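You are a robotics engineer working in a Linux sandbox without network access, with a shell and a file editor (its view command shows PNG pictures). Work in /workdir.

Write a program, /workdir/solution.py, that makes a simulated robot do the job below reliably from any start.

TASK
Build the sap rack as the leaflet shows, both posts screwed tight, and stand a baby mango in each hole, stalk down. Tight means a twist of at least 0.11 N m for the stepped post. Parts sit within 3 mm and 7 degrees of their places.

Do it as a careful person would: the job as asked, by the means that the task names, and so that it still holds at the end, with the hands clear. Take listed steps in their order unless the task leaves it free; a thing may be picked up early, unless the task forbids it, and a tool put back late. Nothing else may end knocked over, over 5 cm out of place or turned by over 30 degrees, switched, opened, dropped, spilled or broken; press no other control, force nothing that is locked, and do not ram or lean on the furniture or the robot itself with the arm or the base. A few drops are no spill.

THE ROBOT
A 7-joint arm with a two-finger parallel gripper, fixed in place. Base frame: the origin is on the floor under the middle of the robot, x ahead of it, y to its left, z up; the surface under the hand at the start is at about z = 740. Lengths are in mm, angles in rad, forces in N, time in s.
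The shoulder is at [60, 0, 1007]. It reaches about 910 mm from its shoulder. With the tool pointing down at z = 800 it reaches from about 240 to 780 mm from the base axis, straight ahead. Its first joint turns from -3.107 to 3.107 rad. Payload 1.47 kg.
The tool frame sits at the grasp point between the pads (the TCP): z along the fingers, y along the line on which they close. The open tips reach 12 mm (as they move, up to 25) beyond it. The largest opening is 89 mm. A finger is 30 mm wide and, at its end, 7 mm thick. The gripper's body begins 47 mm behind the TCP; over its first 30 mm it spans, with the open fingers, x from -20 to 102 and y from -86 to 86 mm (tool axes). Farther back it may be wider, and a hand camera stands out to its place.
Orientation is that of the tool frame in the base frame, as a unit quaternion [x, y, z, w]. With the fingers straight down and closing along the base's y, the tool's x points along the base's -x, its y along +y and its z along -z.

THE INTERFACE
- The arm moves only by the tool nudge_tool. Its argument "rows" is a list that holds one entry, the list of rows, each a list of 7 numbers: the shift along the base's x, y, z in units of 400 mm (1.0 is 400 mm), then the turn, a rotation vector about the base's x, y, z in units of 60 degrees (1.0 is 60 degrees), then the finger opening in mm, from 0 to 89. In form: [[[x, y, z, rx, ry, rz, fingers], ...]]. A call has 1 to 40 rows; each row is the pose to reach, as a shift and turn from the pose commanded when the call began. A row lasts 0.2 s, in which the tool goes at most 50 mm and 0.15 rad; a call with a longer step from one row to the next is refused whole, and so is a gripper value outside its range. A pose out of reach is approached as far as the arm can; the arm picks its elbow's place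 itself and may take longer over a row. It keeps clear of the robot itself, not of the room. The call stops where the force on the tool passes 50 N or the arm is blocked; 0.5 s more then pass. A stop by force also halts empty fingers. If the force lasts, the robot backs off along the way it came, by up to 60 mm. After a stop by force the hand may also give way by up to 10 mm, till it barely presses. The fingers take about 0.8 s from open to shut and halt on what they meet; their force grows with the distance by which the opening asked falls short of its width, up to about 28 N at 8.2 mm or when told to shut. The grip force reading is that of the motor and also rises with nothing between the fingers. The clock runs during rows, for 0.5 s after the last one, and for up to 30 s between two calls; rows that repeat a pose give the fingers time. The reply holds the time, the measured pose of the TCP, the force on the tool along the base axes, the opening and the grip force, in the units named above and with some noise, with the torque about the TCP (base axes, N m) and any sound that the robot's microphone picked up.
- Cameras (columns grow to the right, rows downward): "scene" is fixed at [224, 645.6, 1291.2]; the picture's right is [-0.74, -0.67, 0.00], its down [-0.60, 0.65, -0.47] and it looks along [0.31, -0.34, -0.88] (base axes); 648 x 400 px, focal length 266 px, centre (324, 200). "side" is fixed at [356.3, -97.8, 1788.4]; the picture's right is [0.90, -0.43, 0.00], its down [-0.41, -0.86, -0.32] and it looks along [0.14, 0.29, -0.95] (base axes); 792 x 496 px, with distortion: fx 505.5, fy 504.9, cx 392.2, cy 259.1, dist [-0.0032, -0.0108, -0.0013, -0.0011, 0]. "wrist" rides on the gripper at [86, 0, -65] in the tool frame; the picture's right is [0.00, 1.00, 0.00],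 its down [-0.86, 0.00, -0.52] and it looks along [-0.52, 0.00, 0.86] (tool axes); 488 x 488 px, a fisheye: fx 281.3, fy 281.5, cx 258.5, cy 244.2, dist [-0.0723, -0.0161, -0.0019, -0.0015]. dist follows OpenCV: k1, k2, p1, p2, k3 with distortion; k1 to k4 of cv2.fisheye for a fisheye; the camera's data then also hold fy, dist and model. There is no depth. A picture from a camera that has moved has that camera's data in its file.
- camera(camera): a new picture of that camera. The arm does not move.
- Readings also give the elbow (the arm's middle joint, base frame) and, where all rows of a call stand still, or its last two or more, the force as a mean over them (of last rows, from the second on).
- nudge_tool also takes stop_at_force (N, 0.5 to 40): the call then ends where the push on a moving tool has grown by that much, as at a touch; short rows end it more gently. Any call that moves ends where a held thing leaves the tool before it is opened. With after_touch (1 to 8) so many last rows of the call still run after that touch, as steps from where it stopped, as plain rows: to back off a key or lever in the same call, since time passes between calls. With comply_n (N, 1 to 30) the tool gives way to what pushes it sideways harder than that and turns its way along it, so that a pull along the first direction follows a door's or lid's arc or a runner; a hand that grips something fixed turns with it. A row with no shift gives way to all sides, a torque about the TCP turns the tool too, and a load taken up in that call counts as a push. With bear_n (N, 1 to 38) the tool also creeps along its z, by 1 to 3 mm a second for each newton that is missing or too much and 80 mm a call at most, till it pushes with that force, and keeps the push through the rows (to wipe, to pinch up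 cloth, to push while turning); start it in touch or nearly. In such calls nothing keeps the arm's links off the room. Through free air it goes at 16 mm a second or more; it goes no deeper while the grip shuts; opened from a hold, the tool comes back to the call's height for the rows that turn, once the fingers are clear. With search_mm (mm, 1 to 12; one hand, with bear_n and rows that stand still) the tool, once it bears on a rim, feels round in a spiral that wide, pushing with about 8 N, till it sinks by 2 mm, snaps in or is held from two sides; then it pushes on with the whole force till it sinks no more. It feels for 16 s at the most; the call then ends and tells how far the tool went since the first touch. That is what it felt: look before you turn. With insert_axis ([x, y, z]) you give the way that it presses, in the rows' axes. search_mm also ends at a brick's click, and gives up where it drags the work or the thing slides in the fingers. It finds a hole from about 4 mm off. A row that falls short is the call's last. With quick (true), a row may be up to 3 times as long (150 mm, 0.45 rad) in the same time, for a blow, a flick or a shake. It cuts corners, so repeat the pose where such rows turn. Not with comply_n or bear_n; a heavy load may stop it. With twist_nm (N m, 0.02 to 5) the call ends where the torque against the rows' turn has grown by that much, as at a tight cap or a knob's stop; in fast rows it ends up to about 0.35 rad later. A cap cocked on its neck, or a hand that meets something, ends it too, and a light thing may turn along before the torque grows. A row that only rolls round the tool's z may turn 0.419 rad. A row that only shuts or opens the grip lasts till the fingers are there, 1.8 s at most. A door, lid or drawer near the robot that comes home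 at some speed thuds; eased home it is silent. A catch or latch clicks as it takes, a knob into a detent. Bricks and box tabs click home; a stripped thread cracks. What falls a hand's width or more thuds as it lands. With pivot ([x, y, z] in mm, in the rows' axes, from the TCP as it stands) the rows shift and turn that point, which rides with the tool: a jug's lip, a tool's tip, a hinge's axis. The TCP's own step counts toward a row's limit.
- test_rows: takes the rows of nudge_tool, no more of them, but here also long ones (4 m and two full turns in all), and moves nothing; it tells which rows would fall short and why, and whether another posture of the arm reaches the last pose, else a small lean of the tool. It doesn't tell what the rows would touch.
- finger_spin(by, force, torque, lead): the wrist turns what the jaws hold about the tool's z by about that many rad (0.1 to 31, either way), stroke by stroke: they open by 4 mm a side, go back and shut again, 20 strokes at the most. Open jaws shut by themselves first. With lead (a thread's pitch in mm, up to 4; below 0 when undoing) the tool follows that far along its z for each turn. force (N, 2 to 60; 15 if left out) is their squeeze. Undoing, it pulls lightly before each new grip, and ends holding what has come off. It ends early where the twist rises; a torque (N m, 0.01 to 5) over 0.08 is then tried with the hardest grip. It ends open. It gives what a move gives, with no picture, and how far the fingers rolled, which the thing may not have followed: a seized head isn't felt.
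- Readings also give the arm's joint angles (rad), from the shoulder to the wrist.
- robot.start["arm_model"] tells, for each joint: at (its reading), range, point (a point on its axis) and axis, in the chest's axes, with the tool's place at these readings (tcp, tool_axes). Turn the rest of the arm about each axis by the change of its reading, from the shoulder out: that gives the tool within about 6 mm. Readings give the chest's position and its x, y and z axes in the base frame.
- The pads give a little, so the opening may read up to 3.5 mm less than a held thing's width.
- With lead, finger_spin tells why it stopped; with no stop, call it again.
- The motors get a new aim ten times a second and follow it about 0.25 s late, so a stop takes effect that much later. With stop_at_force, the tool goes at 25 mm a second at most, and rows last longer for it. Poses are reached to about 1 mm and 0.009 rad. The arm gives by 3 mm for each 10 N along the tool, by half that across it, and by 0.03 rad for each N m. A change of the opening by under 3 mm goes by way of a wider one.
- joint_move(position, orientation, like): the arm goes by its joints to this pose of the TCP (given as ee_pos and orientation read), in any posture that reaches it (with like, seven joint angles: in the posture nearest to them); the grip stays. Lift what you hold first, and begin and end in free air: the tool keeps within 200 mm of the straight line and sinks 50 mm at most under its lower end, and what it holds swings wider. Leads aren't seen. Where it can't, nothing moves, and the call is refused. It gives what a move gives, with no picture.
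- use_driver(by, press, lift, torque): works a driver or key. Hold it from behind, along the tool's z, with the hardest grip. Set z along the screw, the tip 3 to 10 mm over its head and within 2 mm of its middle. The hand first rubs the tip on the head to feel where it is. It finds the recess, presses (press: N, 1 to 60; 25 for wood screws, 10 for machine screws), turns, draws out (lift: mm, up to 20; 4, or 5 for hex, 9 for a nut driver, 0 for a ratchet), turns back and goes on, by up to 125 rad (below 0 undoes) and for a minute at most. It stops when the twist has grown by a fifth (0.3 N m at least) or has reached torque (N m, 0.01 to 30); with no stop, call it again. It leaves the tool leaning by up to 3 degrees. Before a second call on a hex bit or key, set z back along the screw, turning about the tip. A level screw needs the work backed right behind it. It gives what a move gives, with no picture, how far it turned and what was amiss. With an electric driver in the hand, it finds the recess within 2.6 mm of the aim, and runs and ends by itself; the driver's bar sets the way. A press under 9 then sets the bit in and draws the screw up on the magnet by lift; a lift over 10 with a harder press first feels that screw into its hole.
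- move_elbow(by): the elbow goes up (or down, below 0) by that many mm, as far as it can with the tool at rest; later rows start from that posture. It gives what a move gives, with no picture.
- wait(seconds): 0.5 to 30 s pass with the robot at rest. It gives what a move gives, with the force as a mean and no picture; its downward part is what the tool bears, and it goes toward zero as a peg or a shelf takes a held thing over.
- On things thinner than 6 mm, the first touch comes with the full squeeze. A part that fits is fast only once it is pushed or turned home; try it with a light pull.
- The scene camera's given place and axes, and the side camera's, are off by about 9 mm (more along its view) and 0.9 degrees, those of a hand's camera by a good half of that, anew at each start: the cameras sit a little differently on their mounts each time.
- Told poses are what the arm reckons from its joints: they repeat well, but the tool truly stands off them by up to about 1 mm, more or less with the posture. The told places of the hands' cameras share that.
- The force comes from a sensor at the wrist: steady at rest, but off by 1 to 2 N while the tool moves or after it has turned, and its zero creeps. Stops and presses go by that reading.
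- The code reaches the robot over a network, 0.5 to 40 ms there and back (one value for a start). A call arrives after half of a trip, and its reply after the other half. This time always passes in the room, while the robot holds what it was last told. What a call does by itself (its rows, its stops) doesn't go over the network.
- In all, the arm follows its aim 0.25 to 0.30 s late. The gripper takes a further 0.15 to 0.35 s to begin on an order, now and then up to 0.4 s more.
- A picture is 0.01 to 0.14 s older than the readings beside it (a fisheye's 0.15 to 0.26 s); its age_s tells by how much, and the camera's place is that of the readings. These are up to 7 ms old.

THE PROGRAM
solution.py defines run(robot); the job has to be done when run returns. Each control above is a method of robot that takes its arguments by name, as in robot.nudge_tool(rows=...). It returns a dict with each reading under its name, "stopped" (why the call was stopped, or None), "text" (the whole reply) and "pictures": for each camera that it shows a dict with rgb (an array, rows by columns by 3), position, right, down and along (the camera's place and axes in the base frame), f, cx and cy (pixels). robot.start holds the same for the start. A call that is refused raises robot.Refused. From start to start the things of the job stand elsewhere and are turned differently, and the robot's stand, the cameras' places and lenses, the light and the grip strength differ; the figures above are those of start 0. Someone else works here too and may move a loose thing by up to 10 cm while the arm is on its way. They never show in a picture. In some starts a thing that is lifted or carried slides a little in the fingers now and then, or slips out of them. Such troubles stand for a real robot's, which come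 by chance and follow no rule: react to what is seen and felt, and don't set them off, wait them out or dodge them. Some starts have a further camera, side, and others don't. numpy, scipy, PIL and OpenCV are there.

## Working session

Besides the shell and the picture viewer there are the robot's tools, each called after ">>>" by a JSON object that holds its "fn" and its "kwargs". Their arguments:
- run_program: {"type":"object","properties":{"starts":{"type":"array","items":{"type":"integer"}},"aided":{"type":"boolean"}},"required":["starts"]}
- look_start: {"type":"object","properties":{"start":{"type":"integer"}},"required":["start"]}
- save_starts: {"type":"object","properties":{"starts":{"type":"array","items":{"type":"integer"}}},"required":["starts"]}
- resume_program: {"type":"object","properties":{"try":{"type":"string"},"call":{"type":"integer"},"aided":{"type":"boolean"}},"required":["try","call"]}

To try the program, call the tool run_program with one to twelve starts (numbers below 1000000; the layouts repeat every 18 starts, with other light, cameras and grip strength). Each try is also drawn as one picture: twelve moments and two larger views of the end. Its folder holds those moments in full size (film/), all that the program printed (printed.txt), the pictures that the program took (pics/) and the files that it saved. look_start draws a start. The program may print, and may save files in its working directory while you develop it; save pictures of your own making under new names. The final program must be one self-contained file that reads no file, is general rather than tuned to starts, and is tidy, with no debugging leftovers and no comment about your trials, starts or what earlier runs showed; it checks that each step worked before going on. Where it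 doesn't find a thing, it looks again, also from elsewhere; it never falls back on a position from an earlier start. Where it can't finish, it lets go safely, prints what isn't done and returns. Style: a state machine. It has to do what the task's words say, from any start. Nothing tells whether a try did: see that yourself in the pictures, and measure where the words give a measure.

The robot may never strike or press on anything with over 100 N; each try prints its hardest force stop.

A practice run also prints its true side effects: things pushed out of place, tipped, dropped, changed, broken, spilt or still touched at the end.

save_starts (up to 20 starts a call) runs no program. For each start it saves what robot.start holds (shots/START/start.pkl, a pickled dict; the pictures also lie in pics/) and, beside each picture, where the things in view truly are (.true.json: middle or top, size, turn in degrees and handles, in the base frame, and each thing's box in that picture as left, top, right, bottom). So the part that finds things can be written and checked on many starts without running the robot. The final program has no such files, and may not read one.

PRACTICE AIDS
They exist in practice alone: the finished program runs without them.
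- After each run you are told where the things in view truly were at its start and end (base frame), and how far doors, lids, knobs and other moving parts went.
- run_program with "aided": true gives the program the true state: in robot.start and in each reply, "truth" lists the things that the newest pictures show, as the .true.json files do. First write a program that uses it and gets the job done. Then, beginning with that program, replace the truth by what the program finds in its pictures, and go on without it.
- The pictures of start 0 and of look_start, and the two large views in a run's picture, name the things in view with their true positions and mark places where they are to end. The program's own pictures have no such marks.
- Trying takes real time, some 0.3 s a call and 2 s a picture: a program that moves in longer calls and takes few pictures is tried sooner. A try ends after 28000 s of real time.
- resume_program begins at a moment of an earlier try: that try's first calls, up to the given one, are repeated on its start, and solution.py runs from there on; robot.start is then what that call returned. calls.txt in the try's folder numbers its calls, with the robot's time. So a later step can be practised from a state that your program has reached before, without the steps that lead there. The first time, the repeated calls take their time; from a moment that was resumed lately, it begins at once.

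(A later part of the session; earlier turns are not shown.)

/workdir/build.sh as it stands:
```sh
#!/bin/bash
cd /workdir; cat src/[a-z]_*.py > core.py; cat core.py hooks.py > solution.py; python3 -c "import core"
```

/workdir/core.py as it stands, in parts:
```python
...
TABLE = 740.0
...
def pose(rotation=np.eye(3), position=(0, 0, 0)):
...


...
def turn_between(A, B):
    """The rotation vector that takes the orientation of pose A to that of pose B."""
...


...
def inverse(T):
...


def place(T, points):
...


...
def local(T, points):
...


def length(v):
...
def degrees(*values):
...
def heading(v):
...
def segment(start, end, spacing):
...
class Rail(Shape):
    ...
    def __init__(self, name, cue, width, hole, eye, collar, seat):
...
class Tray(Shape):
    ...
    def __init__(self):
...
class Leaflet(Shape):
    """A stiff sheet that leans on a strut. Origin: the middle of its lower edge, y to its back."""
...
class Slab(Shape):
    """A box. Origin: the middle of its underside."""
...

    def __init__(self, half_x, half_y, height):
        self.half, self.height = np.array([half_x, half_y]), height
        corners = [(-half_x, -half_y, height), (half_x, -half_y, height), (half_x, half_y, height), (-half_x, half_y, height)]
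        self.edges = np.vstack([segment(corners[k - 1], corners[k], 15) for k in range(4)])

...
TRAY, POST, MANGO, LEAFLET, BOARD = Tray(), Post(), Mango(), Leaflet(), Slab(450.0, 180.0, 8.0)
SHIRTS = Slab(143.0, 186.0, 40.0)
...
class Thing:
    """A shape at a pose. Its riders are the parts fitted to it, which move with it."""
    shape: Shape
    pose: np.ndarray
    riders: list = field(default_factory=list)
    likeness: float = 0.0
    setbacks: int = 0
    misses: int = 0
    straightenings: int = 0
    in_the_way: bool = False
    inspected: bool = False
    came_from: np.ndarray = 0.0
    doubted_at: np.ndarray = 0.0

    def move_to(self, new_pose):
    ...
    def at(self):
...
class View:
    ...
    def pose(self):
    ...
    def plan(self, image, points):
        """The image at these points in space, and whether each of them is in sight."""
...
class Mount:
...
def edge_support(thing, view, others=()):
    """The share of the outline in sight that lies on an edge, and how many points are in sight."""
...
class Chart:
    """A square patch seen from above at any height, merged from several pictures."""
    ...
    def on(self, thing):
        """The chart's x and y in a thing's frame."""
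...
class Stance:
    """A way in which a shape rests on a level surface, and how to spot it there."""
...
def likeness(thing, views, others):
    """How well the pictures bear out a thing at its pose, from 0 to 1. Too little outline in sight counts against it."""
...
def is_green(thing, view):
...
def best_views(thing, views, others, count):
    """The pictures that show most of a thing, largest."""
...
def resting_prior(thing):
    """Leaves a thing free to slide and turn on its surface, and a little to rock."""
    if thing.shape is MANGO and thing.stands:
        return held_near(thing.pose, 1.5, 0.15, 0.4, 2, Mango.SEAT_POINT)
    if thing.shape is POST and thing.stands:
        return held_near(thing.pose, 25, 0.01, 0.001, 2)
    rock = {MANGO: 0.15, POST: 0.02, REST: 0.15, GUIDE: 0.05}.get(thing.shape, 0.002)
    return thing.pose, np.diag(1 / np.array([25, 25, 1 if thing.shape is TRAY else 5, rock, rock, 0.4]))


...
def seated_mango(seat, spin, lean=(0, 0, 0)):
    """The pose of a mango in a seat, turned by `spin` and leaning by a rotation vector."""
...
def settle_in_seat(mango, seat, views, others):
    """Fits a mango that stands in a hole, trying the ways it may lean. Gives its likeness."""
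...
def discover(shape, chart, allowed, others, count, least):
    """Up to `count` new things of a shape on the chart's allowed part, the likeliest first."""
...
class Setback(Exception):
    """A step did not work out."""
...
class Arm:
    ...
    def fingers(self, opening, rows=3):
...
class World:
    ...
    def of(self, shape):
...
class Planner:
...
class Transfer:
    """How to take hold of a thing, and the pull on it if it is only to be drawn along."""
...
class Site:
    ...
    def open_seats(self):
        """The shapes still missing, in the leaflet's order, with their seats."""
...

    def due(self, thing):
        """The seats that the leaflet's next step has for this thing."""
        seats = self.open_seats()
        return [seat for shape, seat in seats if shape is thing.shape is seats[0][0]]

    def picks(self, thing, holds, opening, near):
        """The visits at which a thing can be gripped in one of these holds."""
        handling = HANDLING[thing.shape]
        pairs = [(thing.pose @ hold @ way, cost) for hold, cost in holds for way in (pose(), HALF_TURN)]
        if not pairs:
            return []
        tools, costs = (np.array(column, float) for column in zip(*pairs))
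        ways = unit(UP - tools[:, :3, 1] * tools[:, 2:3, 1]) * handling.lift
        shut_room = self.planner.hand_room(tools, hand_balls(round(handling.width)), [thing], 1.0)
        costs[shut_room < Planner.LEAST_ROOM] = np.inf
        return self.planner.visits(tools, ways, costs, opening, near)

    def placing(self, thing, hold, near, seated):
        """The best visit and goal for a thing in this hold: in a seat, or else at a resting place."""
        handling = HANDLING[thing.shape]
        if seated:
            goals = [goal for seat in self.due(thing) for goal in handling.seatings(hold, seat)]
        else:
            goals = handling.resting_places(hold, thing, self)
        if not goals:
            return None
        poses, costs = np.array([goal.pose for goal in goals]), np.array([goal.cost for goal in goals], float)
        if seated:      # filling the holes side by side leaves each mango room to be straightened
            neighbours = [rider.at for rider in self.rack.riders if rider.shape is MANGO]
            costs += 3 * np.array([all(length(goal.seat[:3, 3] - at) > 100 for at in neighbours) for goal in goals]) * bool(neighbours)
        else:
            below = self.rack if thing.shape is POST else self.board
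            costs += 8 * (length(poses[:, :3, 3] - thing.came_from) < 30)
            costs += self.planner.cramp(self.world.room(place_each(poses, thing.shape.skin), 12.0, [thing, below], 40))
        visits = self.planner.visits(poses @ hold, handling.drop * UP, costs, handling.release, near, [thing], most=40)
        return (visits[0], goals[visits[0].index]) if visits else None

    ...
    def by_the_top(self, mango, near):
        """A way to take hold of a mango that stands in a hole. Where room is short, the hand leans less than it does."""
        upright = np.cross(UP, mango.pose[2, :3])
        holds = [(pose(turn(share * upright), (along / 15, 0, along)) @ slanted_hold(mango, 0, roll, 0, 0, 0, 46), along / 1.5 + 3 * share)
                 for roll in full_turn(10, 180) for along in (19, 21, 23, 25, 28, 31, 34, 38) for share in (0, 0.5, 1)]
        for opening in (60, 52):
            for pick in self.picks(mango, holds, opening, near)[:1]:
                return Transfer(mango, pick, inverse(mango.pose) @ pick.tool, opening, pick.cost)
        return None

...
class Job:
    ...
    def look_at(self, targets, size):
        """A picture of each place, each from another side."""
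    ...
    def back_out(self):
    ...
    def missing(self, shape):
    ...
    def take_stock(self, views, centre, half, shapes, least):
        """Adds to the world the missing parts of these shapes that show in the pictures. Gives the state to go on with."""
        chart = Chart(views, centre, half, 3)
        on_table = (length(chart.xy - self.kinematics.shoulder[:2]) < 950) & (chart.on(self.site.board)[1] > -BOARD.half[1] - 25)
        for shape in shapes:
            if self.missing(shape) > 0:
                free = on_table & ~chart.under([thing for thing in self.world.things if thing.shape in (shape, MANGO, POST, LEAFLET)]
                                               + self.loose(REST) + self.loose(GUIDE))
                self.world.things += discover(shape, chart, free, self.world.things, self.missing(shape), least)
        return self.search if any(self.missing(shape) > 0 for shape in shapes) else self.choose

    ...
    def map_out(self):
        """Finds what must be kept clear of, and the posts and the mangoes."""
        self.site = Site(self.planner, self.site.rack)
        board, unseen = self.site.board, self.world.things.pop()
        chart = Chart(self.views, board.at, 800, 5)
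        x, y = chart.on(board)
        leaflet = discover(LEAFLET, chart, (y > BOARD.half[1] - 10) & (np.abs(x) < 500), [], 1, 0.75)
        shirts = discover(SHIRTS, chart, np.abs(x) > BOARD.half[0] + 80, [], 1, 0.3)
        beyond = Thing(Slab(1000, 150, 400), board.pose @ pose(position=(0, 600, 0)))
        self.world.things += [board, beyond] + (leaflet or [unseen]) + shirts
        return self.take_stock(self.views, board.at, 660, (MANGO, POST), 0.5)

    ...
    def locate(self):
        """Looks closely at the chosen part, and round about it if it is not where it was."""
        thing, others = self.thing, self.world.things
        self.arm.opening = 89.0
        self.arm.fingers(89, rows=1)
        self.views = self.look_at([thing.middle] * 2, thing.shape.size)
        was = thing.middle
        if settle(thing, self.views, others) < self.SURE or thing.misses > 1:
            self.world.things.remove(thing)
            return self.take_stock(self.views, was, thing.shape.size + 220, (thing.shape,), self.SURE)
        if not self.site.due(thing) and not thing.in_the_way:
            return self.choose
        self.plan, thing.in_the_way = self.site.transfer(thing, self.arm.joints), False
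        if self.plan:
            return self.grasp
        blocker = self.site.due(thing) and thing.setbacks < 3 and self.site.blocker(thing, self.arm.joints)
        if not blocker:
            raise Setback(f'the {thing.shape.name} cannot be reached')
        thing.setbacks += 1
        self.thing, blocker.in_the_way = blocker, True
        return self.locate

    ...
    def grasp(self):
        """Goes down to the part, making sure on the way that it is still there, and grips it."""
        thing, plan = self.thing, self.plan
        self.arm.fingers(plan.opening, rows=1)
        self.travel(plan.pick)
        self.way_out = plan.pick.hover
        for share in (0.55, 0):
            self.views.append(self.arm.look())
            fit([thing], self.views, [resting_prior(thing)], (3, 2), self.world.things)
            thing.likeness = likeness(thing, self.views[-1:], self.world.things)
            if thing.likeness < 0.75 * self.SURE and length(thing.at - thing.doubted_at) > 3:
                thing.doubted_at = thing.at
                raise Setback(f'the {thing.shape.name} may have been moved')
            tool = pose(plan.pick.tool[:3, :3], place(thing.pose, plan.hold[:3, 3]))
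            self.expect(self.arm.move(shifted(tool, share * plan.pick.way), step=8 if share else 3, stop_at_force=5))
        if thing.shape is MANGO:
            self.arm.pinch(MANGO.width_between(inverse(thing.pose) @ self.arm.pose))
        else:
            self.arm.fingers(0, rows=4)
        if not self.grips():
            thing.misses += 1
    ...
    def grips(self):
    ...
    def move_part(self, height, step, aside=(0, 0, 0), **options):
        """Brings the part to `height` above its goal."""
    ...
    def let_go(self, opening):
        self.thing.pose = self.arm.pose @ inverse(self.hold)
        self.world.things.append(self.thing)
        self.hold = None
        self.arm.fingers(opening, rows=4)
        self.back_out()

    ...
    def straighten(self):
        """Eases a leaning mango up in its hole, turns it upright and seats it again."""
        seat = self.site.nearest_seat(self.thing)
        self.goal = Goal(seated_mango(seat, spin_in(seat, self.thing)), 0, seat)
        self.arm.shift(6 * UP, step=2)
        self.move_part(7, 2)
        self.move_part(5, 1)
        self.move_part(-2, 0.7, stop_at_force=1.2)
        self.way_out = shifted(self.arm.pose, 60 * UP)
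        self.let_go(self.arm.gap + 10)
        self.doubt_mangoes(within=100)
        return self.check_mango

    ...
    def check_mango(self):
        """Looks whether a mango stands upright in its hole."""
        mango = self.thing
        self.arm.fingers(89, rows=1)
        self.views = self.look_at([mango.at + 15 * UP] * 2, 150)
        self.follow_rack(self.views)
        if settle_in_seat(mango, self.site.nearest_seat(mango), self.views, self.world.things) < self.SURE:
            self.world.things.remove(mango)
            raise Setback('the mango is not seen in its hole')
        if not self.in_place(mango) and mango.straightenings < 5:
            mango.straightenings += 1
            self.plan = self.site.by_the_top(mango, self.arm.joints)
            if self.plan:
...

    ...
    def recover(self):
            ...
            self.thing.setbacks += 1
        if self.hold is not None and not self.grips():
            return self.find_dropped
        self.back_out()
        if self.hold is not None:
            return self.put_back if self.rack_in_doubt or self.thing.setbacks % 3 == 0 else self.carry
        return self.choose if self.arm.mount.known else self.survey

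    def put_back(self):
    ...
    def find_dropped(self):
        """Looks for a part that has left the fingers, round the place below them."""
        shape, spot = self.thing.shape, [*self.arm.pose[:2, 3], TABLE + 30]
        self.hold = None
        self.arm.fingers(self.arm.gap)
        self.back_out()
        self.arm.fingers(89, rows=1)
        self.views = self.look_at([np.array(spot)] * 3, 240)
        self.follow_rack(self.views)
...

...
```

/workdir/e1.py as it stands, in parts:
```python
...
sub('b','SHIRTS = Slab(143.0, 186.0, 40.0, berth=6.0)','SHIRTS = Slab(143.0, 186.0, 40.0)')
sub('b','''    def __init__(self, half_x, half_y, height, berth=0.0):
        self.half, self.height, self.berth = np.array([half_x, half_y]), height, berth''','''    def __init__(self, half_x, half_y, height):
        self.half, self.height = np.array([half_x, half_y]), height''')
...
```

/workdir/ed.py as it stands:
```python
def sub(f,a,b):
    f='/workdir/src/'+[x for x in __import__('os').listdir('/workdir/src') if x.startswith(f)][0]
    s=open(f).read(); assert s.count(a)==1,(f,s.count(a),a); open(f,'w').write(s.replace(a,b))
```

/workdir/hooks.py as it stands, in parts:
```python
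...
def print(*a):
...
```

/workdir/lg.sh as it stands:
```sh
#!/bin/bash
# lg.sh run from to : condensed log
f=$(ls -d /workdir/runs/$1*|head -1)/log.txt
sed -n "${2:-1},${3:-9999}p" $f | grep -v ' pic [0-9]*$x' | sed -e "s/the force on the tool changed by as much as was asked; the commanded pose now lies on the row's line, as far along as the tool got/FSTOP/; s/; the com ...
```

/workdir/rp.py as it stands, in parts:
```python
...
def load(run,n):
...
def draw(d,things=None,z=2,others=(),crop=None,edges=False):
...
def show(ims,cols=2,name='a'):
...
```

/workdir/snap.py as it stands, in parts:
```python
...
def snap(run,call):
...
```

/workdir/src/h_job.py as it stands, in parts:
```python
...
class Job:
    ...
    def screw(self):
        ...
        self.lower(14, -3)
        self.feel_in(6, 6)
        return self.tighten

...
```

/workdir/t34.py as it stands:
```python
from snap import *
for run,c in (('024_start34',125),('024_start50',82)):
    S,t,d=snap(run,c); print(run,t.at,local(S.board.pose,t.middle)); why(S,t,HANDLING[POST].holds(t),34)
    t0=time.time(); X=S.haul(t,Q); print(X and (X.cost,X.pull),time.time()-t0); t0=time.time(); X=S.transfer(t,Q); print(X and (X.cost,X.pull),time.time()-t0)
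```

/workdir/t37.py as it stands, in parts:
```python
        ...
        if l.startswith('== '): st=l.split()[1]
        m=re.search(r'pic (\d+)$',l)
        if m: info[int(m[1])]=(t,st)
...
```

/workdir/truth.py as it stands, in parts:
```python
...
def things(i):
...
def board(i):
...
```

```bash
cd /workdir && cat t36.py | head -20; python3 t36.py 025 | cut -c1-170 | head -50
```

```text
import re,glob,sys,numpy as np
np.set_printoptions(precision=1, suppress=True, linewidth=200)
for pre in sys.argv[1:]:
  for f in sorted(glob.glob('runs/'+pre+'*/log.txt')):
    L=open(f).read().split('\n'); out=[]; prev=None
    for i,l in enumerate(L):
        if l.startswith('== grasp'): prev=None
        if '>see_in_hand' in l and i+1<len(L) and 'inhand' in L[i+1] and '| err' in l:
            g=lambda s:np.array(re.findall(r'-?[\d.]+',s),float)
            x=g(L[i+1]); err=g(l[l.index('err'):l.index('true')])
            tp=x[:3]
            if np.abs(x[3:]).max()>4.5 or np.abs(err).max()>3.2 or prev is not None and np.abs(tp-prev).max()>2: out.append(f"   {i+1} {l.split()[1]}{l.split()[2][:4]} lk{l.split('lk')[1][:4]} {x} err{err}")
            prev=tp
    print(f[5:-8]); print('\n'.join(out[:7])) if out else None
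025_start1001
025_start108
   349 mango[231 lk0.99 [ 3.6 -1.1 11.8  5.3 -0.3  2.5] err[-1.6 -0.1 -0.9]
   354 mango[509 lk0.87 [ 3.6 -1.1 11.8  5.3 -0.3  2.5] err[ 1.  -1.   0.6]
   515 mango[825 lk0.56 [-13.9   0.7  17.7  -4.9  -0.2   3.3] err[ 0.2  0.9 -1.7]
   522 mango[183 lk0.84 [-13.9   0.7  17.7  -4.9  -0.2   3.3] err[-0.2  0.3 -1.7]
025_start1128
   220 erail lk0.92 [ 0.1 -0.1 19.5  0.2 -0.2  0. ] err[ 0.5 -0.4 -1.1]
   267 mango[418 lk0.88 [-7.2 -0.9 11.6  2.   2.  -1.3] err[-0.6  0.7 -1.1]
   411 mango[527 lk0.88 [-9.7 -0.8 17.1 -2.8 -0.9  0.6] err[ 0.3  0.9 -1.5]
   540 mango[150 lk1.00 [ 6.1 -0.7 25.2  1.8 -1.7  3. ] err[ 1.   0.2 -2.1]
   597 mango[528 lk0.88 [-11.   -0.2  16.6  -3.6   3.7  -1. ] err[ 0.3 -0.5 -2.8]
   665 mango[527 lk0.77 [ 8.2  0.  11.8  2.9 -2.4  1.4] err[-0.1 -1.  -0.7]
   680 mango[527 lk0.56 [ 2.8 -1.2  2.5  2.1 15.8  2. ] err[ -6.7 -14.    8.6]
025_start1256
   537 mango[305 lk0.89 [-2.4  2.4 18.3 -9.8 -0.9  2.7] err[ 1.9  2.6 -0.9]
   542 mango[582 lk0.89 [-2.4  2.4 18.3 -9.8 -0.9  2.7] err[ 2.7 -0.1 -0. ]
   648 mango[149 lk0.89 [ 3.6 -1.  12.2  9.2 -0.7  3.1] err[-2.   0.9  0.1]
   653 mango[366 lk0.95 [ 3.6 -1.  12.2  9.2 -0.7  3.1] err[0.8 0.1 0.5]
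025_start1383
025_start1510
025_start235
   388 mango[568 lk0.89 [ 2.4  0.6 18.3  1.1 30.8 -0.2] err[ 0.   0.1 -1.4]
   393 mango[184 lk0.98 [ 2.4  0.6 18.3  1.1 30.8 -0.2] err[-0.9  0.7 -1.4]
   521 mango[568 lk0.90 [ 3.3  0.6 19.   2.  35.1  0. ] err[-0.9  0.1 -1.7]
   526 mango[184 lk0.94 [ 3.3  0.6 19.   2.  35.1  0. ] err[ 0.9  2.1 -0.5]
   558 mango[182 lk0.92 [ 4.2 -0.3 11.9  5.1 -0.6  2.1] err[-0.6 -0.3 -0.8]
   567 mango[563 lk0.89 [ 4.2 -0.3 11.9  5.1 -0.6  2.1] err[ 1.4 -0.5  0.6]
   578 mango[565 lk0.47 [ -4.   -1.3   8.3   4.5 -16.8   3.3] err[-7.2 -4.4 10.6]
025_start362
   430 mango[390 lk0.78 [-4.5  0.9 11.6 -4.9 -0.5  1.9] err[ 1.1  1.4 -1. ]
   435 mango[653 lk0.87 [-4.5  0.9 11.6 -4.9 -0.5  1.9] err[ 2.2 -0.1  0.4]
025_start489
   385 mango[ lk0.88 [ 7.   0.3 15.7  1.9  4.3  0.4] err[-0.2 -0.3  1.4]
025_start619
   180 trail lk0.93 [-1.  -0.1 20.7 -0.3 -0.1  0.1] err[-0.2  0.9 -1.5]
   229 erail lk0.99 [ 0.6 -0.1 21.9 -0.1 -0.1  0.1] err[-0.2  0.1 -1. ]
   349 mango[233 lk0.82 [-1.8  0.1 13.8 -1.2 -7.1  0.1] err[-0.5  0.7 -1.2]
   358 mango[509 lk0.86 [-1.8  0.1 13.8 -1.2 -7.1  0.1] err[1.9 2.1 0.6]
   406 mango[616 lk0.89 [-8.2  0.1 11.2 -4.9  4.5  0.5] err[ 1.4 -0.3 -0.6]
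   410 mango[617 lk0.91 [-8.2  0.1 11.2 -4.9  4.5  0.5] err[ 0.7  0.  -0.9]
   683 mango[456 lk0.89 [-7.8  0.2 18.7 -1.2 -5.   0.4] err[0.7 0.1 0.1]
025_start746
   386 mango[456 lk0.98 [ 3.7 -1.8 11.7  7.2 -0.8  1.9] err[-0.3  1.7 -1.5]
   392 mango[ lk0.88 [ 3.7 -1.8 11.7  7.2 -0.8  1.9] err[-0.8 -0.7 -0.9]
   458 mango[ lk1.00 [ 3.7 -0.8 11.3  7.  -0.8  3.6] err[-0.1  0.3 -0.8]
   463 mango[ lk0.88 [ 3.7 -0.8 11.3  7.  -0.8  3.6] err[-1.   1.2  0.4]
   606 mango[ lk0.77 [ 3.  -0.  18.3 -0.2 -5.1  0.3] err[-1.2  0.  -2.3]
   610 mango[ lk0.86 [ 3.  -0.  18.3 -0.2 -5.1  0.3] err[-0.7  0.  -2. ]
   621 mango[ lk0.93 [ 2.2 -0.1 20.2  1.  11.8  0.8] err[-0.5 -0.  -1.7]
```

```bash
cd /workdir && W=150 ./lg.sh 025_start489 432 446 | grep -v pic; W=150 ./lg.sh 025_start489 564 620 | grep -v 'pic\|joint_'; cat rp.py | head -40
```

```text
 #356 joint_ t683 [576.4 151.3 892. ] F[0. 0.1 0. ] g88.8/0.1 dq0.01 J[ 0.4 0.4 0. 1.8 -0.3 1.1 -1. ] 
 >locate mango [576.6 128.8 770.1] y-81.2 e7.2 lk0.96 | err [-0.4 0.8 -0.9] true y-82 t6
 plan cost 8.1 slant 58 roll -0 cam False pull None
== grasp after #358
 #359 nudge_ t686 [576.5 151.2 891.9] F[0.1 0.1 0. ] g70.0/0.0 
 #360 joint_ t688 [575.1 138.9 864.3] F[-0.3 0.2 0.3] g70.0/0.0 dq0.00 J[ 0.5 0.5 -0. 1.7 -0.7 1.3 -0.9] 
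 #363 nudge_ t691 [575.4 140.1 825.3] F[ 0.1 0.2 -0.1] g70.0/0.0 sf5 
 #366 nudge_ t696 [574.2 139.2 782.8] F[ 0.2 -0.4 0.5] g70.0/0.1 sf5 stopped in row 16: FSTOP 
 >grasp mango [576.6 128.8 770. ] y-81.8 e6.4 lk0.94 | err [-0.4 0.8 -1. ] true y-82 t6
PRINT Setback: a move ended early (stopped in row 16: FSTOP).
== recover after #366
 #367 nudge_ t698 [575.2 140. 864.4] F[ 0. -0.1 0.1] g70.0/0.1 
 >locate mango [577.2 128.6 770.6] y-82.1 e6.3 lk0.97 | err [ 0.2 0.6 -0.4] true y-82 t6
 plan cost 6.5 slant 58 roll -0 cam False pull None
== grasp after #471
 #472 nudge_ t852 [599.5 128.7 891.8] F[-0.1 -0. 0. ] g70.0/0.2 
 #476 nudge_ t858 [575.6 138.9 822.4] F[-0.2 0. 0.4] g70.0/0.1 sf5 
 #479 nudge_ t862 [575.8 139.7 780.3] F[ 0.2 -0.3 0. ] g70.0/0.0 sf5 stopped in row 17: FSTOP 
 >grasp mango [576.7 128.7 769.9] y-81.6 e6.4 lk0.97 | err [-0.3 0.7 -1.1] true y-82 t6
PRINT Setback: a move ended early (stopped in row 17: FSTOP).
== recover after #479
 #480 nudge_ t865 [575.8 138.3 861.8] F[ 0.2 -0.1 -0.2] g70.0/0.1 
== choose after #480
== locate after #480
 #481 nudge_ t866 [575.8 138.4 861.7] F[ 0. -0.1 0.1] g88.8/0.0 
 >locate mango [576.8 129. 771.1] y-81.8 e6.1 lk1.00 | err [-0.2 1. 0.1] true y-82 t6
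 plan cost 6.8 slant 58 roll -0 cam False pull None
== grasp after #487
 #488 nudge_ t875 [589. 122.1 892.5] F[-1. -0.7 0.7] g70.0/0.1 
 #492 nudge_ t881 [575.8 139.2 823.5] F[ 0. 0. -0.1] g70.0/0.0 sf5 
 #495 nudge_ t886 [575.4 139.5 781. ] F[ 0.1 -0.1 0. ] g70.0/0.0 sf5 stopped in row 16: FSTOP 
 >grasp mango [576.7 128.9 770.4] y-81.8 e6.7 lk0.92 | err [-0.3 0.9 -0.6] true y-82 t6
PRINT Setback: a move ended early (stopped in row 16: FSTOP).
== recover after #495
 #496 nudge_ t888 [575. 139.4 862.6] F[-0.3 0. -0.1] g70.0/0.0 
== choose after #496
== locate after #496
 #497 nudge_ t890 [575.1 139.3 862.4] F[-0.2 -0. -0.1] g88.8/0.0 
 >locate mango [577. 128.6 770.9] y-81.9 e6.0 lk0.98 | err [ 0. 0.6 -0.1] true y-82 t6
 plan cost 8.4 slant 58 roll -0 cam True pull None
== grasp after #503
 #504 nudge_ t899 [576.8 105.9 891.8] F[ 0. -0.1 0.5] g70.0/0.1 
 #508 nudge_ t905 [575.1 139.3 826.5] F[0.2 0.1 0.1] g70.0/0.0 sf5 
 #511 nudge_ t910 [575.8 139.3 780.3] F[-0.1 0.2 0.1] g70.0/0.0 sf5 
 #512 nudge_ t912 [575.9 139. 780.5] F[-0. 0.1 0.3] g50.8/8.0 
 #514 nudge_ t914 [575.7 139. 794.4] F[ 0. -0.1 -1.6] g50.4/7.6 sf4.5 
 #515 nudge_ t916 [575.3 139.8 864.9] F[-0.3 -0.2 -1.4] g50.4/8.0 
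 >grasp mango [577.1 128.6 771.1] y-82.1 e5.8 lk1.00 | err [ 0.1 0.6 -83.9] true y-82 t6
== carry after #515
"""replay helpers for pNNN.pkl files"""
import pickle, sys
from core import *
np.set_printoptions(precision=1, suppress=True, linewidth=200)
NAMES={s.name:s for s in (REST,GUIDE,TRAY,POST,MANGO,LEAFLET)}
def load(run,n):
    d=pickle.load(open(f'runs/{run}/p{n:03d}.pkl','rb'))
    c=dict(d['cam']); c['rgb']=cv2.imdecode(c['rgb'],1)
    d['view']=View(c,Mount(d['mount'],True),d['tool'],d['gap']); d['rgb']=c['rgb']
    d['world']=[Thing(NAMES[a],p) for a,p in d['things'] if a in NAMES]
    d['cur']=Thing(NAMES[d['thing'][0]],d['thing'][1]) if d['thing'] else None
    return d
def draw(d,things=None,z=2,others=(),crop=None,edges=False):
    im=cv2.resize(d['rgb'],None,fx=z,fy=z,interpolation=cv2.INTER_CUBIC); v=d['view']
    for t in (d['world'] if things is None else things):
        o=visible_outline(t,v,others)
        if len(o[0]):
            for u in v.project(place(t.pose,o[0])): cv2.circle(im,tuple(int(x) for x in np.round((u+.5)*z-.5)),1,(255,0,0),-1)
    if crop is not None:
        c=((v.project(crop[0])+.5)*z).astype(int); r=crop[1]
        im=cv2.copyMakeBorder(im,r,r,r,r,cv2.BORDER_CONSTANT); c=np.clip(c,0,488*z); im=im[c[1]:c[1]+2*r,c[0]:c[0]+2*r]
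    return im
def show(ims,cols=2,name='a'):
    while len(ims)%cols: ims.append(np.zeros_like(ims[0]))
    cv2.imwrite(f'v/{name}.png',np.vstack([np.hstack(ims[i:i+cols]) for i in range(0,len(ims),cols)])[...,::-1])
def truth_of(d,name,near):
    T=[t for t in d['truth'] if t['name']==name]
    return min(T,key=lambda t:length(np.array(t['centre'])-near))
def edges(d,t,z=2,reach=7,others=(),crop=None):
    im=cv2.resize(np.clip(255*(d['rgb']/255.)**0.7*(0.7+0.3*d['view'].open[...,None]),0,255).astype(np.uint8),None,fx=z,fy=z,interpolation=cv2.INTER_CUBIC); v=d['view']
    o=visible_outline(t,v,others)
    if len(o[0])>3:
        m=match_edges(t,v,o,reach); uv=v.project(m.points); n=unit(v.project(m.points+0.1*o[1]@t.pose[:3,:3].T)-uv)
        for u,k,off,s in zip(uv,n,m.offset,m.strength):
            f=lambda p:tuple(int(x) for x in np.round((p+.5)*z-.5))
            cv2.circle(im,f(u),1,(255,0,0),-1)
            if s>0.06: cv2.circle(im,f(u+k*off),1,(0,255,255),-1)
    if crop is not None:
        c=((v.project(crop[0])+.5)*z).astype(int); r=crop[1]
        im=cv2.copyMakeBorder(im,r,r,r,r,cv2.BORDER_CONSTANT); c=np.clip(c,0,488*z); im=im[c[1]:c[1]+2*r,c[0]:c[0]+2*r]
```

```bash
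cd /workdir && cat > t39.py <<'E'
from snap import *
import os
for run in sorted(r for r in os.listdir('runs') if r[:3] in sys.argv[1:]) if (sys:=__import__('sys')) else 0:
    c=min(int(f[2:6]) for f in os.listdir('runs/'+run) if f.startswith('s_'))
    S,t,d=snap(run,c); B=S.board.pose; tr={}
    for f in sorted(glob.glob(f'runs/{run}/p0*.pkl'))[:40]:
        for x in pickle.load(open(f,'rb'))['truth'] or []:
            if 'shirt' in x['name'] or 'leaflet' in x['name']: tr[(x['name'][:5],round(x['centre'][2]/5))]=x
    out=run[4:]+' '
    for t in S.world.things:
        if t.shape is SHIRTS: out+=f"shirts {local(B,t.at)} y{np.degrees(heading(t.pose[:3,0]@B[:3,:3])):.1f} lk{t.likeness:.2f} "
    for k,x in tr.items():
        if k[0]=='folde': out+=f"| {local(B,x['centre'])} {x['size']} y{x['yaw']-np.degrees(heading(B[:3,0])):.0f}"
        else:
            L=S.world.of(LEAFLET); out+=f"| leaf err {local(B,place(L[0].pose,(0,96.5,132.5)))-local(B,x['centre'])}" if L else '| NO LEAFLET'
    print(out)
E
python3 t39.py 025; python3 - <<'E'
from rp import *
d=load('025_start489',54); e=load('025_start489',51)
show([draw(d,[],1),draw(e,[],1)])
E
```

```text
start1001 shirts [-624.9  230.   -21.3] y-179.2 lk0.52 | leaf err [-1.   3.2  0.5]| [-616.   233.6   29. ] [286.0, 372.0, 20.0] y1| [-622.   227.6   10. ] [286.0, 372.0, 20.0] y-1
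start108 shirts [-624.   227.8  -20.5] y-179.4 lk0.60 | leaf err [-0.8  1.4  0.9]| [-618.2  233.8   29. ] [286.0, 372.0, 20.0] y1| [-623.2  227.5   10. ] [286.0, 372.0, 20.0] y-1
start1128 shirts [-620.   225.2  -18.8] y179.5 lk0.66 | leaf err [0.  1.  0.6]| [-618.3  234.2   29. ] [286.0, 372.0, 20.0] y1| [-623.2  227.8   10. ] [286.0, 372.0, 20.0] y-1
start1256 shirts [-622.   227.6  -18.5] y179.9 lk0.59 | leaf err [-1.3  2.3  0.8]| [-617.8  234.3   29. ] [286.0, 372.0, 20.0] y1| [-623.4  228.6   10. ] [286.0, 372.0, 20.0] y-1
start1383 shirts [-624.   231.   -20.5] y-179.5 lk0.57 | leaf err [0.6 1.2 1.1]
start1510 shirts [-622.   229.1  -19.1] y-179.9 lk0.57 | leaf err [ 0.3  2.8 -0.4]| [-618.2  233.8   29. ] [286.0, 372.0, 20.0] y1| [-623.9  226.8   10. ] [286.0, 372.0, 20.0] y-1| leaf err [ 522.  -206.8   82.6]
start235 shirts [-624.3  228.6  -20.7] y-179.4 lk0.56 | leaf err [ 0.   1.8 -0.3]
start362 shirts [-624.2  227.1  -19.1] y-179.3 lk0.54 | leaf err [0.7 2.1 1.7]| [-618.  233.   29.] [286.0, 372.0, 20.0] y1| [-624.4  226.6   10. ] [286.0, 372.0, 20.0] y-1
start489 shirts [-622.4  231.1  -18. ] y-179.7 lk0.46 | leaf err [-2.3  2.6  1.6]| [-616.4  234.4   29. ] [286.0, 372.0, 20.0] y1| [-622.4  227.5   10. ] [286.0, 372.0, 20.0] y-1
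start619 shirts [-621.3  223.4   -3.3] y-179.5 lk0.67 | leaf err [0.2 1.5 1.2]| [-618.   233.9   29. ] [286.0, 372.0, 20.0] y1| [-623.   227.5   10. ] [286.0, 372.0, 20.0] y-1
start746 shirts [-621.7  231.4  -19.8] y-179.6 lk0.47 | leaf err [-0.8  0.9  1.2]| [-617.   235.3   29. ] [286.0, 372.0, 20.0] y1| [-623.   229.3   10. ] [286.0, 372.0, 20.0] y-1
start873 shirts [-677.  -337.9    4.4] y89.9 lk0.67 | leaf err [0.2 1.8 0.3]| [-618.4  233.7   29. ] [286.0, 372.0, 20.0] y1| [-623.4  227.3   10. ] [286.0, 372.0, 20.0] y-1
```

View /workdir/runs/025_start489/film.png

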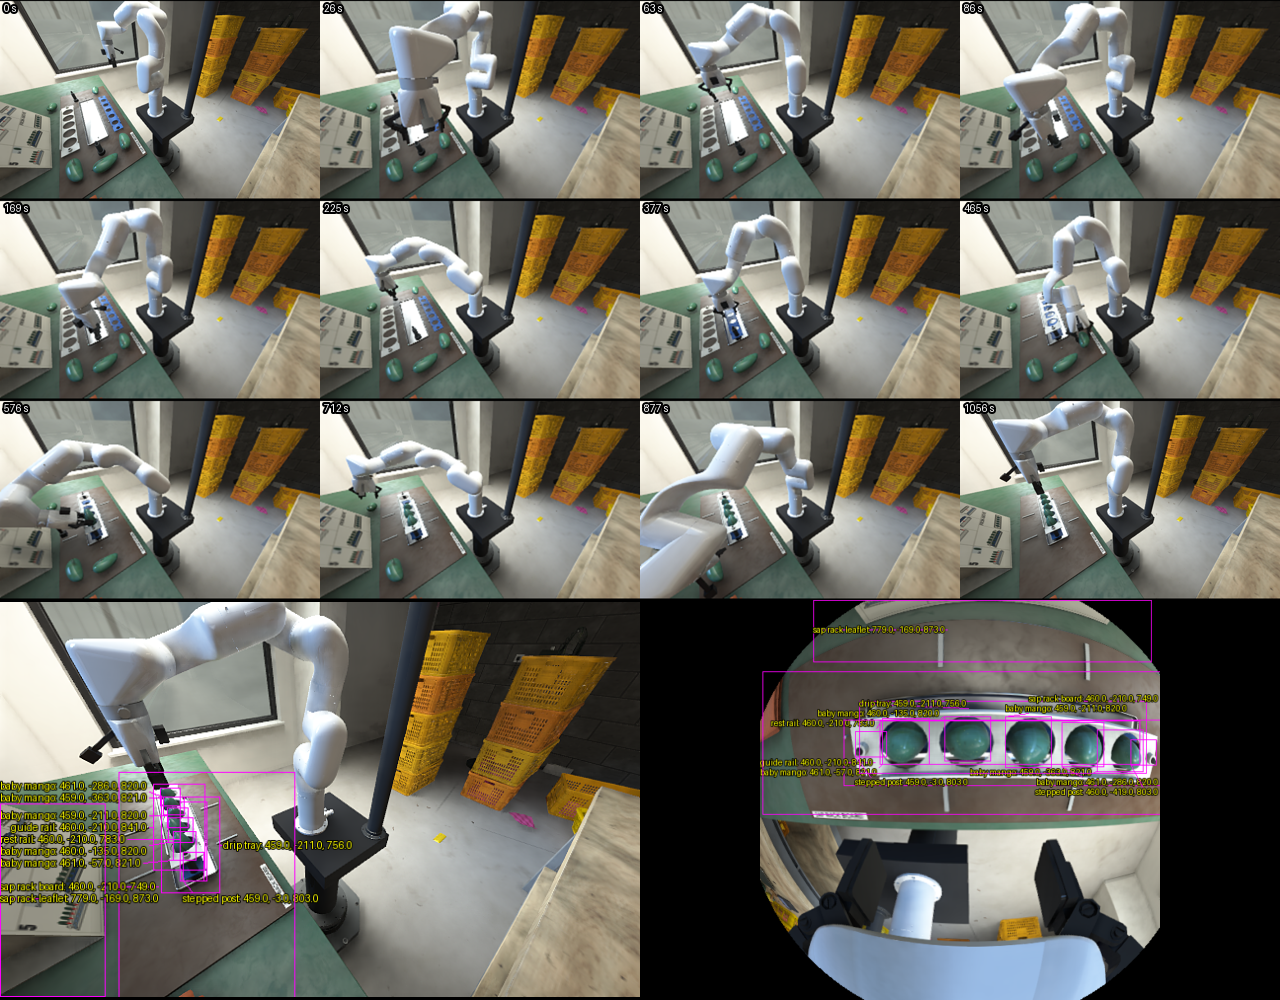

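```bash
cd /workdir && cp hooks_base.py hooks.py && cat > e4.py <<'E'
from ed import sub
sub('d','''    return thing.pose, np.diag(1 / np.array([25, 25, 1 if thing.shape is TRAY else 5, rock, rock, 0.4]))''',
'''    return thing.pose, np.diag(1 / np.array([25, 25, {TRAY: 1, SHIRTS: 0.1}.get(thing.shape, 5), rock, rock, 0.4]))''')
sub('h','''shirts = discover(SHIRTS, chart, np.abs(x) > BOARD.half[0] + 80, [], 1, 0.3)''','''shirts = discover(SHIRTS, chart, (np.abs(x) > BOARD.half[0] + 80) & (y > -BOARD.half[1]), [], 1, 0.25)''')
sub('g','''        for opening in (60, 52):
            for pick in self.picks(mango, holds, opening, near)[:1]:
                return Transfer(mango, pick, inverse(mango.pose) @ pick.tool, opening, pick.cost)
        return None''','''        plans = [Transfer(mango, pick, inverse(mango.pose) @ pick.tool, opening, pick.cost + extra)
                 for opening, extra in ((60, 0), (53, 2)) for pick in self.picks(mango, holds, opening, near)[:1]]
        return min(plans, key=lambda plan: plan.cost, default=None)''')
sub('g','''        costs[shut_room < Planner.LEAST_ROOM] = np.inf
''','''        costs[shut_room < Planner.LEAST_ROOM] = np.inf
        for tool in thing.tried:
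            costs += 4 * (length(turn_between(tools, tool)) < 0.5)
''')
sub('b','''    likeness: float = 0.0
''','''    tried: list = field(default_factory=list)       # the tool poses at which taking it has not worked out
    likeness: float = 0.0
''')
sub('h','''        self.way_out = plan.pick.hover
        for share in (0.55, 0):''','''        self.way_out = plan.pick.hover
        thing.tried.append(plan.pick.tool)
        for share in (0.55, 0):''')
sub('h','''        self.world.things.append(self.thing)
        self.hold = None
''','''        self.world.things.append(self.thing)
        self.hold, self.thing.tried = None, []
''')
E
python3 e4.py && ./build.sh && cat > t40.py <<'E'
from rp import *
from snap import snap
import os,glob
for run in sorted(r for r in os.listdir('runs') if r[:3] in sys.argv[1:]):
    c=min(int(f[2:6]) for f in os.listdir('runs/'+run) if f.startswith('s_'))
    S,t,d=snap(run,c); B=S.board; M=Mount(d['mount'],True)
    V=[load(run,k)['view'] for k in range(1,d['pics']+1)][:10]
    for v in V: v.mount=M
    chart=Chart(V,B.at,800,5); x,y=chart.on(B)
    s=discover(SHIRTS, chart, (np.abs(x) > BOARD.half[0] + 80) & (y > -BOARD.half[1]), [], 1, 0.1)
    print(run,[(local(B.pose,t.at),round(np.degrees(heading(t.pose[:3,0]@B.pose[:3,:3]))%180,1),round(t.likeness,2)) for t in s])
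E
python3 t40.py 025 024; python3 - <<'E'
from rp import *
import glob,re
names={}
for f in glob.glob('runs/025_start*/p00*.pkl'):
    for x in pickle.load(open(f,'rb'))['truth'] or []: names.setdefault(x['name'],(f[5:20],x['centre'],x['size']))
for k,v in names.items(): print(k,v)
for r in ('362','873','1510'):
    L=open(f'runs/025_start{r}/log.txt').read(); n=int(re.findall(r'pic (\d+)',L[:L.index('may have been')])[-1])
    d=load('025_start'+r,n); print(r,n,edge_support(d['cur'],d['view'],d['world']))
E
```

```text
024_start23 [(array([-590.4,  219.4,   -0. ]), np.float64(179.5), np.float64(0.44))]
024_start26 [(array([-603.9,  193.3,   -0. ]), np.float64(3.2), np.float64(0.44))]
024_start31 [(array([-616.3,  222.3,    0. ]), np.float64(0.9), np.float64(0.62))]
024_start34 [(array([-617.7,  225.3,   -0. ]), np.float64(0.6), np.float64(0.57))]
024_start40 [(array([-613.2,  328.6,   -0. ]), np.float64(3.6), np.float64(0.48))]
024_start42 [(array([-617.3,  219.1,   -0. ]), np.float64(0.2), np.float64(0.74))]
024_start46 [(array([-614.7,  224.7,    0. ]), np.float64(1.0), np.float64(0.61))]
024_start50 [(array([-616.8,  222.7,   -0. ]), np.float64(0.2), np.float64(0.67))]
025_start1001 [(array([-620.7,  228.9,   -0. ]), np.float64(0.6), np.float64(0.44))]
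025_start108 [(array([-620.2,  222.6,   -0. ]), np.float64(0.6), np.float64(0.57))]
025_start1128 [(array([-657.2,  176. ,    0. ]), np.float64(89.6), np.float64(0.76))]
025_start1256 [(array([-617.7,  222.9,    0. ]), np.float64(0.3), np.float64(0.64))]
025_start1383 [(array([-600.7,  202.4,   -0. ]), np.float64(179.1), np.float64(0.4))]
025_start1510 [(array([-617.3,  225.6,   -0. ]), np.float64(0.4), np.float64(0.58))]
025_start235 [(array([-623. ,  225.5,   -0. ]), np.float64(0.7), np.float64(0.43))]
025_start362 [(array([-622.6,  222.3,   -0. ]), np.float64(0.7), np.float64(0.52))]
025_start489 [(array([-606.1,  196.7,   -0. ]), np.float64(3.5), np.float64(0.41))]
025_start619 [(array([-620.1,  222.5,   -0. ]), np.float64(0.4), np.float64(0.61))]
025_start746 [(array([-602.2,  194.8,   -0. ]), np.float64(3.8), np.float64(0.4))]
025_start873 [(array([-618.4,  182.4,    0. ]), np.float64(90.8), np.float64(0.53))]
rest rail ('025_start1510/p', [357.0, 202.0, 765.0], [448.0, 56.0, 18.0])
guide rail ('025_start1510/p', [530.0, 375.0, 765.0], [448.0, 78.0, 18.0])
baby mango ('025_start1510/p', [282.0, 604.0, 771.0], [110.0, 54.0, 49.0])
stepped post ('025_start1510/p', [351.0, 708.0, 753.0], [32.0, 32.0, 102.0])
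drip tray ('025_start1510/p', [438.0, 283.0, 756.0], [470.0, 110.0, 16.0])
sap rack board ('025_start1510/p', [438.0, 283.0, 749.0], [900.0, 360.0, 19.0])
sap rack leaflet ('025_start1510/p', [588.0, 591.0, 873.0], [420.0, 193.0, 265.0])
362 21 (0.1033233255147934, 15)
873 21 (0.3012526035308838, 27)
1510 13 (0.4545454680919647, 11)
```

```bash
cd /workdir && cat > e5.py <<'E'
from ed import sub
sub('b','''    name = 'slab'
    cue = 'colour'
''','''    name = 'slab'
    cue = 'orange'
''')
sub('b','''        corners = [(-half_x, -half_y, height), (half_x, -half_y, height), (half_x, half_y, height), (-half_x, half_y, height)]
        self.edges = np.vstack([segment(corners[k - 1], corners[k], 15) for k in range(4)])
''','''        corners = self.half * [(-1, -1), (1, -1), (1, 1), (-1, 1)]
        self.edges = np.vstack([segment((*corners[k - 1], z), (*corners[k], z), 15) for k in range(4) for z in (0, height)])
''')
sub('b','''
    outline = Leaflet.outline
''','')
sub('b','SHIRTS = Slab(143.0, 186.0, 40.0)','SHIRTS = Slab(146.0, 189.0, 40.0)')
sub('d',"Stance(SHIRTS, pose(), (38,),","Stance(SHIRTS, pose(), (10, 30),")
E
python3 e5.py && ./build.sh && python3 t40.py 025 024 | sed 's/np.float64//g'
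```

```text
024_start23 [(array([-632.5,  236.7,    0. ]), (178.2), (0.75))]
024_start26 [(array([-631.9,  236.6,    0. ]), (178.2), (0.45))]
024_start31 [(array([-676.3,  197.2,   -0. ]), (88.6), (0.83))]
024_start34 [(array([-633.1,  238.6,   -0. ]), (177.6), (0.61))]
024_start40 [(array([-632.7,  237.3,    0. ]), (177.9), (0.44))]
024_start42 [(array([-676.5,  198. ,   -0. ]), (88.5), (0.76))]
024_start46 [(array([-677. ,  194.6,   -0. ]), (88.9), (0.81))]
024_start50 [(array([-631.7,  239.1,    0. ]), (179.1), (0.66))]
025_start1001 [(array([-634.4,  236.7,    0. ]), (177.4), (0.56))]
025_start108 [(array([-631.2,  238.2,    0. ]), (179.9), (0.61))]
025_start1128 [(array([-633. ,  238.4,    0. ]), (179.1), (0.86))]
025_start1256 [(array([-676.5,  197.5,   -0. ]), (88.6), (0.7))]
025_start1383 [(array([-634.1,  237.8,   -0. ]), (177.3), (0.57))]
025_start1510 [(array([-631. ,  237.3,   -0. ]), (179.7), (0.64))]
025_start235 [(array([-633.5,  237.8,   -0. ]), (177.9), (0.48))]
025_start362 [(array([-634.6,  239.5,    0. ]), (177.7), (0.56))]
025_start489 [(array([-633.8,  237.5,    0. ]), (177.5), (0.42))]
025_start619 [(array([-631.3,  238.7,   -0. ]), (179.2), (0.62))]
025_start746 [(array([-631.3,  238. ,    0. ]), (177.6), (0.41))]
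025_start873 [(array([-677.6,  197.5,   -0. ]), (87.7), (0.78))]
```

```bash
cd /workdir && cat > e6.py <<'E'
from ed import sub
sub('b','''    def __init__(self, half_x, half_y, height):
        self.half, self.height = np.array([half_x, half_y]), height''','''    def __init__(self, half_x, half_y, height, berth=0.0):
        self.half, self.height, self.berth = np.array([half_x, half_y]), height, berth''')
sub('b','SHIRTS = Slab(146.0, 189.0, 40.0)','SHIRTS = Slab(146.0, 189.0, 40.0, berth=8.0)')
sub('g','''            costs += 4 * (length(turn_between(tools, tool)) < 0.5)
''','''            costs += 4 * (length(turn_between(tools, tool)) < 0.5) * (length(tools[:, :3, 3] - tool[:3, 3]) < 25)
''')
sub('b','''# the tool poses at which taking it has not worked out''','''# the tool poses at which the hand has gone for it''')
sub('h','''        self.hold, self.thing.tried = None, []
''','''        self.hold = None
''')
sub('h','''            thing.likeness = likeness(thing, self.views[-1:], self.world.things)
            if thing.likeness < 0.75 * self.SURE and length(thing.at - thing.doubted_at) > 3:''','''            thing.likeness, in_sight = edge_support(thing, self.views[-1], self.world.things)
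            if in_sight >= 20 and thing.likeness < 0.75 * self.SURE and length(thing.at - thing.doubted_at) > 3:''')
sub('h','''        self.move_part(7, 2)
        self.move_part(5, 1)
        self.move_part(-2, 0.7, stop_at_force=1.2)
''','''        if self.grips():
            self.move_part(7, 2)
            self.move_part(5, 1)
            self.move_part(-2, 0.7, stop_at_force=1.2)
''')
sub('g','''    def due(self, thing):
        """The seats that the leaflet's next step has for this thing."""
        seats = self.open_seats()
        return [seat for shape, seat in seats if shape is thing.shape is seats[0][0]]''','''    def due(self, shape):
        """The seats that the leaflet's next step has for this shape."""
        seats = self.open_seats()
        return [seat for kind, seat in seats if kind is shape is seats[0][0]]''')
sub('g','for seat in self.due(thing)','for seat in self.due(thing.shape)')
sub('h','if not self.site.due(thing) and','if not self.site.due(thing.shape) and')
sub('h','blocker = self.site.due(thing) and','blocker = self.site.due(thing.shape) and')
sub('h','''        for shape in shapes:
            if self.missing(shape) > 0:
''','''        for seat in self.site.due(MANGO) if MANGO in shapes else ():
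            mango = Thing(MANGO, seated_mango(seat, 0))
            near = best_views(mango, views, self.world.things, 2)
            vacant = all(length(other.at - mango.at) > 45 for other in self.world.of(MANGO))
            if vacant and near and is_green(mango, near[0]) and settle_in_seat(mango, seat, near, self.world.things) > self.SURE:
                self.world.things.append(mango)
        for shape in shapes:
            if self.missing(shape) > 0:
''')
sub('h','''            self.world.things.remove(mango)
            raise Setback('the mango is not seen in its hole')
''','''            print('A mango is not seen in its hole.')
            self.world.things.remove(mango)
            return self.find_dropped
''')
sub('h','''        if self.hold is not None and not self.grips():
            return self.find_dropped
        self.back_out()
''','''        if self.hold is not None and not self.grips():
            self.thing.pose, self.hold = self.arm.pose @ inverse(self.hold), None
            self.arm.fingers(self.arm.gap)
            self.back_out()
            return self.find_dropped
        self.back_out()
''')
sub('h','''        """Looks for a part that has left the fingers, round the place below them."""
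        shape, spot = self.thing.shape, [*self.arm.pose[:2, 3], TABLE + 30]
        self.hold = None
        self.arm.fingers(self.arm.gap)
        self.back_out()
''','''        """Looks for a lost part round the place below where it was last."""
        shape, spot = self.thing.shape, np.array([*self.thing.at[:2], TABLE + 30])
''')
sub('h','self.look_at([np.array(spot)] * 3, 240)','self.look_at([spot] * 3, 240)')
E
python3 e6.py && ./build.sh && python3 t34.py && grep -A7 '== screw' runs/025_start1001/log.txt | cut -c1-110 && python3 - <<'E'
import re,glob
for f in sorted(glob.glob('/workdir/runs/025*/log.txt')):
    L=open(f).read().split('\n'); out=[]
    for i,l in enumerate(L):
        if l.startswith('== screw'):
            z=[]
            for m in L[i+1:]:
                if m.startswith('=='): break
                if 'stopped' in m: z.append(float(re.findall(r'-?[\d.]+',m[m.index('['):m.index(']')])[2]))
            out.append([round(a-z[0],1) for a in z[1:]])
    print(f[14:-8],out)
E
```

```text
024_start34 [322.5 664.5 757.9] [-360.2  226.4   13.9]
 holds 360 reach 124
  floor ok 60
   leaflet [520. 526. 740.] kills 22
   baby mango [282. 605. 770.] kills 29
   stepped post [322. 664. 758.] kills 6
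 free 18 picks 18
   slant 115 cost 8 [None, 22]
   slant 125 cost 8 [None, 22]
   slant 135 cost 9 [None, 21]
   slant 115 cost 9 [None, 21]
   slant 135 cost 9 [None, 22]
   slant 125 cost 10 [None, 21]
None 1.154144048690796
(np.float64(30.034612551118144), None) 0.40282392501831055
024_start50 [136.4 661.  757.7] [-519.6   -5.7   13.8]
 holds 360 reach 192
  floor ok 86
   slab [195. 912. 739.] kills 82
   baby mango [198. 590. 769.] kills 22
   stepped post [136. 661. 758.] kills 6
 free 4 picks 4
   slant 102 cost 10 [None, 23]
   slant 102 cost 11 [None, 23]
   slant 102 cost 11 [None, 22]
   slant 102 cost 11 [None, 22]
(np.float64(40.388964212573846), array([ -12.6, -109.3,   11. ])) 0.7787349224090576
(np.float64(33.654468938818276), None) 0.19603538513183594
== screw after #58
  #59 nudge_ t100 [458.7 115.3 838. ] F[ 0.3 -0.2 -0.2] g20.8/27.9 {'stop_at_force': 4}  
  #60 nudge_ t102 [460.2 114.9 827.8] F[-0.4 -0.2  0. ] g20.8/27.8 {'stop_at_force': 4}  
  #61 nudge_ t103 [459.9 114.4 820.7] F[0.2 0.  0.3] g20.8/27.8 {'stop_at_force': 2.5} stopped in row 6: the f
  #62 nudge_ t105 [459.9 115.3 844.9] F[ 0.2  0.  -0.7] g20.8/28.2   
  #63 nudge_ t107 [459.2 147.8 844.5] F[-0.2 -0.3 -0.4] g20.8/28.1 {'stop_at_force': 4}  
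  #64 nudge_ t108 [459.8 146.8 834.6] F[ 0.1  0.3 -0.1] g20.8/28.4 {'stop_at_force': 4}  
  #65 nudge_ t110 [460.2 147.3 829.8] F[ 0.6  0.7 -0.5] g20.8/27.8 {'stop_at_force': 2.5} stopped in row 6: th
--
== screw after #103
  #104 nudge_ t242 [ 460.3 -236.6  837.4] F[-0.1  0.1 -0.5] g20.8/27.8 {'stop_at_force': 4}  
  #105 nudge_ t243 [ 460.7 -237.   826.8] F[ 0.  -0.1  0. ] g20.8/27.8 {'stop_at_force': 4}  
  #106 nudge_ t245 [ 460.6 -237.3  821.1] F[-0.1  0.3  0.2] g20.8/27.8 {'stop_at_force': 2.5} stopped in row 6
  #107 nudge_ t246 [ 461.  -236.3  845.5] F[-0.2  0.1 -0.6] g20.8/28.2   
  #108 nudge_ t248 [ 460.6 -268.6  845. ] F[0.  0.2 0.1] g20.8/28.1 {'stop_at_force': 4}  
  #109 nudge_ t250 [ 461.2 -268.4  835.2] F[ 0.2 -0.6 -0.1] g20.8/28.2 {'stop_at_force': 4}  
  #110 nudge_ t252 [ 461.2 -268.2  824.5] F[-1.6  2.6  0.9] g20.8/27.8 {'stop_at_force': 2.5} stopped in row 8
025_start1001 [[9.1, 3.1], [3.4]]
025_start108 [[3.1], [3.3]]
025_start1128 [[3.1], [3.2]]
025_start1256 [[9.9, 10.2, 10.8, 3.1], [5.3]]
025_start1383 [[9.4, 3.3], [10.8, 9.1, 10.9, 3.0]]
025_start1510 [[9.2, 8.8, 11.0, 3.3], [10.8, 10.8, 10.8, 3.1]]
025_start235 [[3.1], [9.3, 2.9]]
025_start362 [[3.3], [3.4]]
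025_start489 [[2.9], [9.1, 3.1]]
025_start619 [[3.0], [3.3]]
025_start746 [[3.2], [9.0, 3.1]]
025_start873 [[8.9, 3.1], [9.4, 9.4, 10.5, 2.9]]
```

```bash
cd /workdir && sed -i 's/self.feel_in(6, 6)/self.feel_in(7, 6)/' src/h_job.py && ./build.sh && python3 -c "
import random
random.seed(1); print([18*random.randrange(100,55000)+l for l in (3,4,5,6,8,10,12,13,14,16,2,0)])"
```

```text
[160293, 673258, 948191, 902778, 76238, 302698, 140898, 586237, 899474, 532042, 558884, 770436]
```

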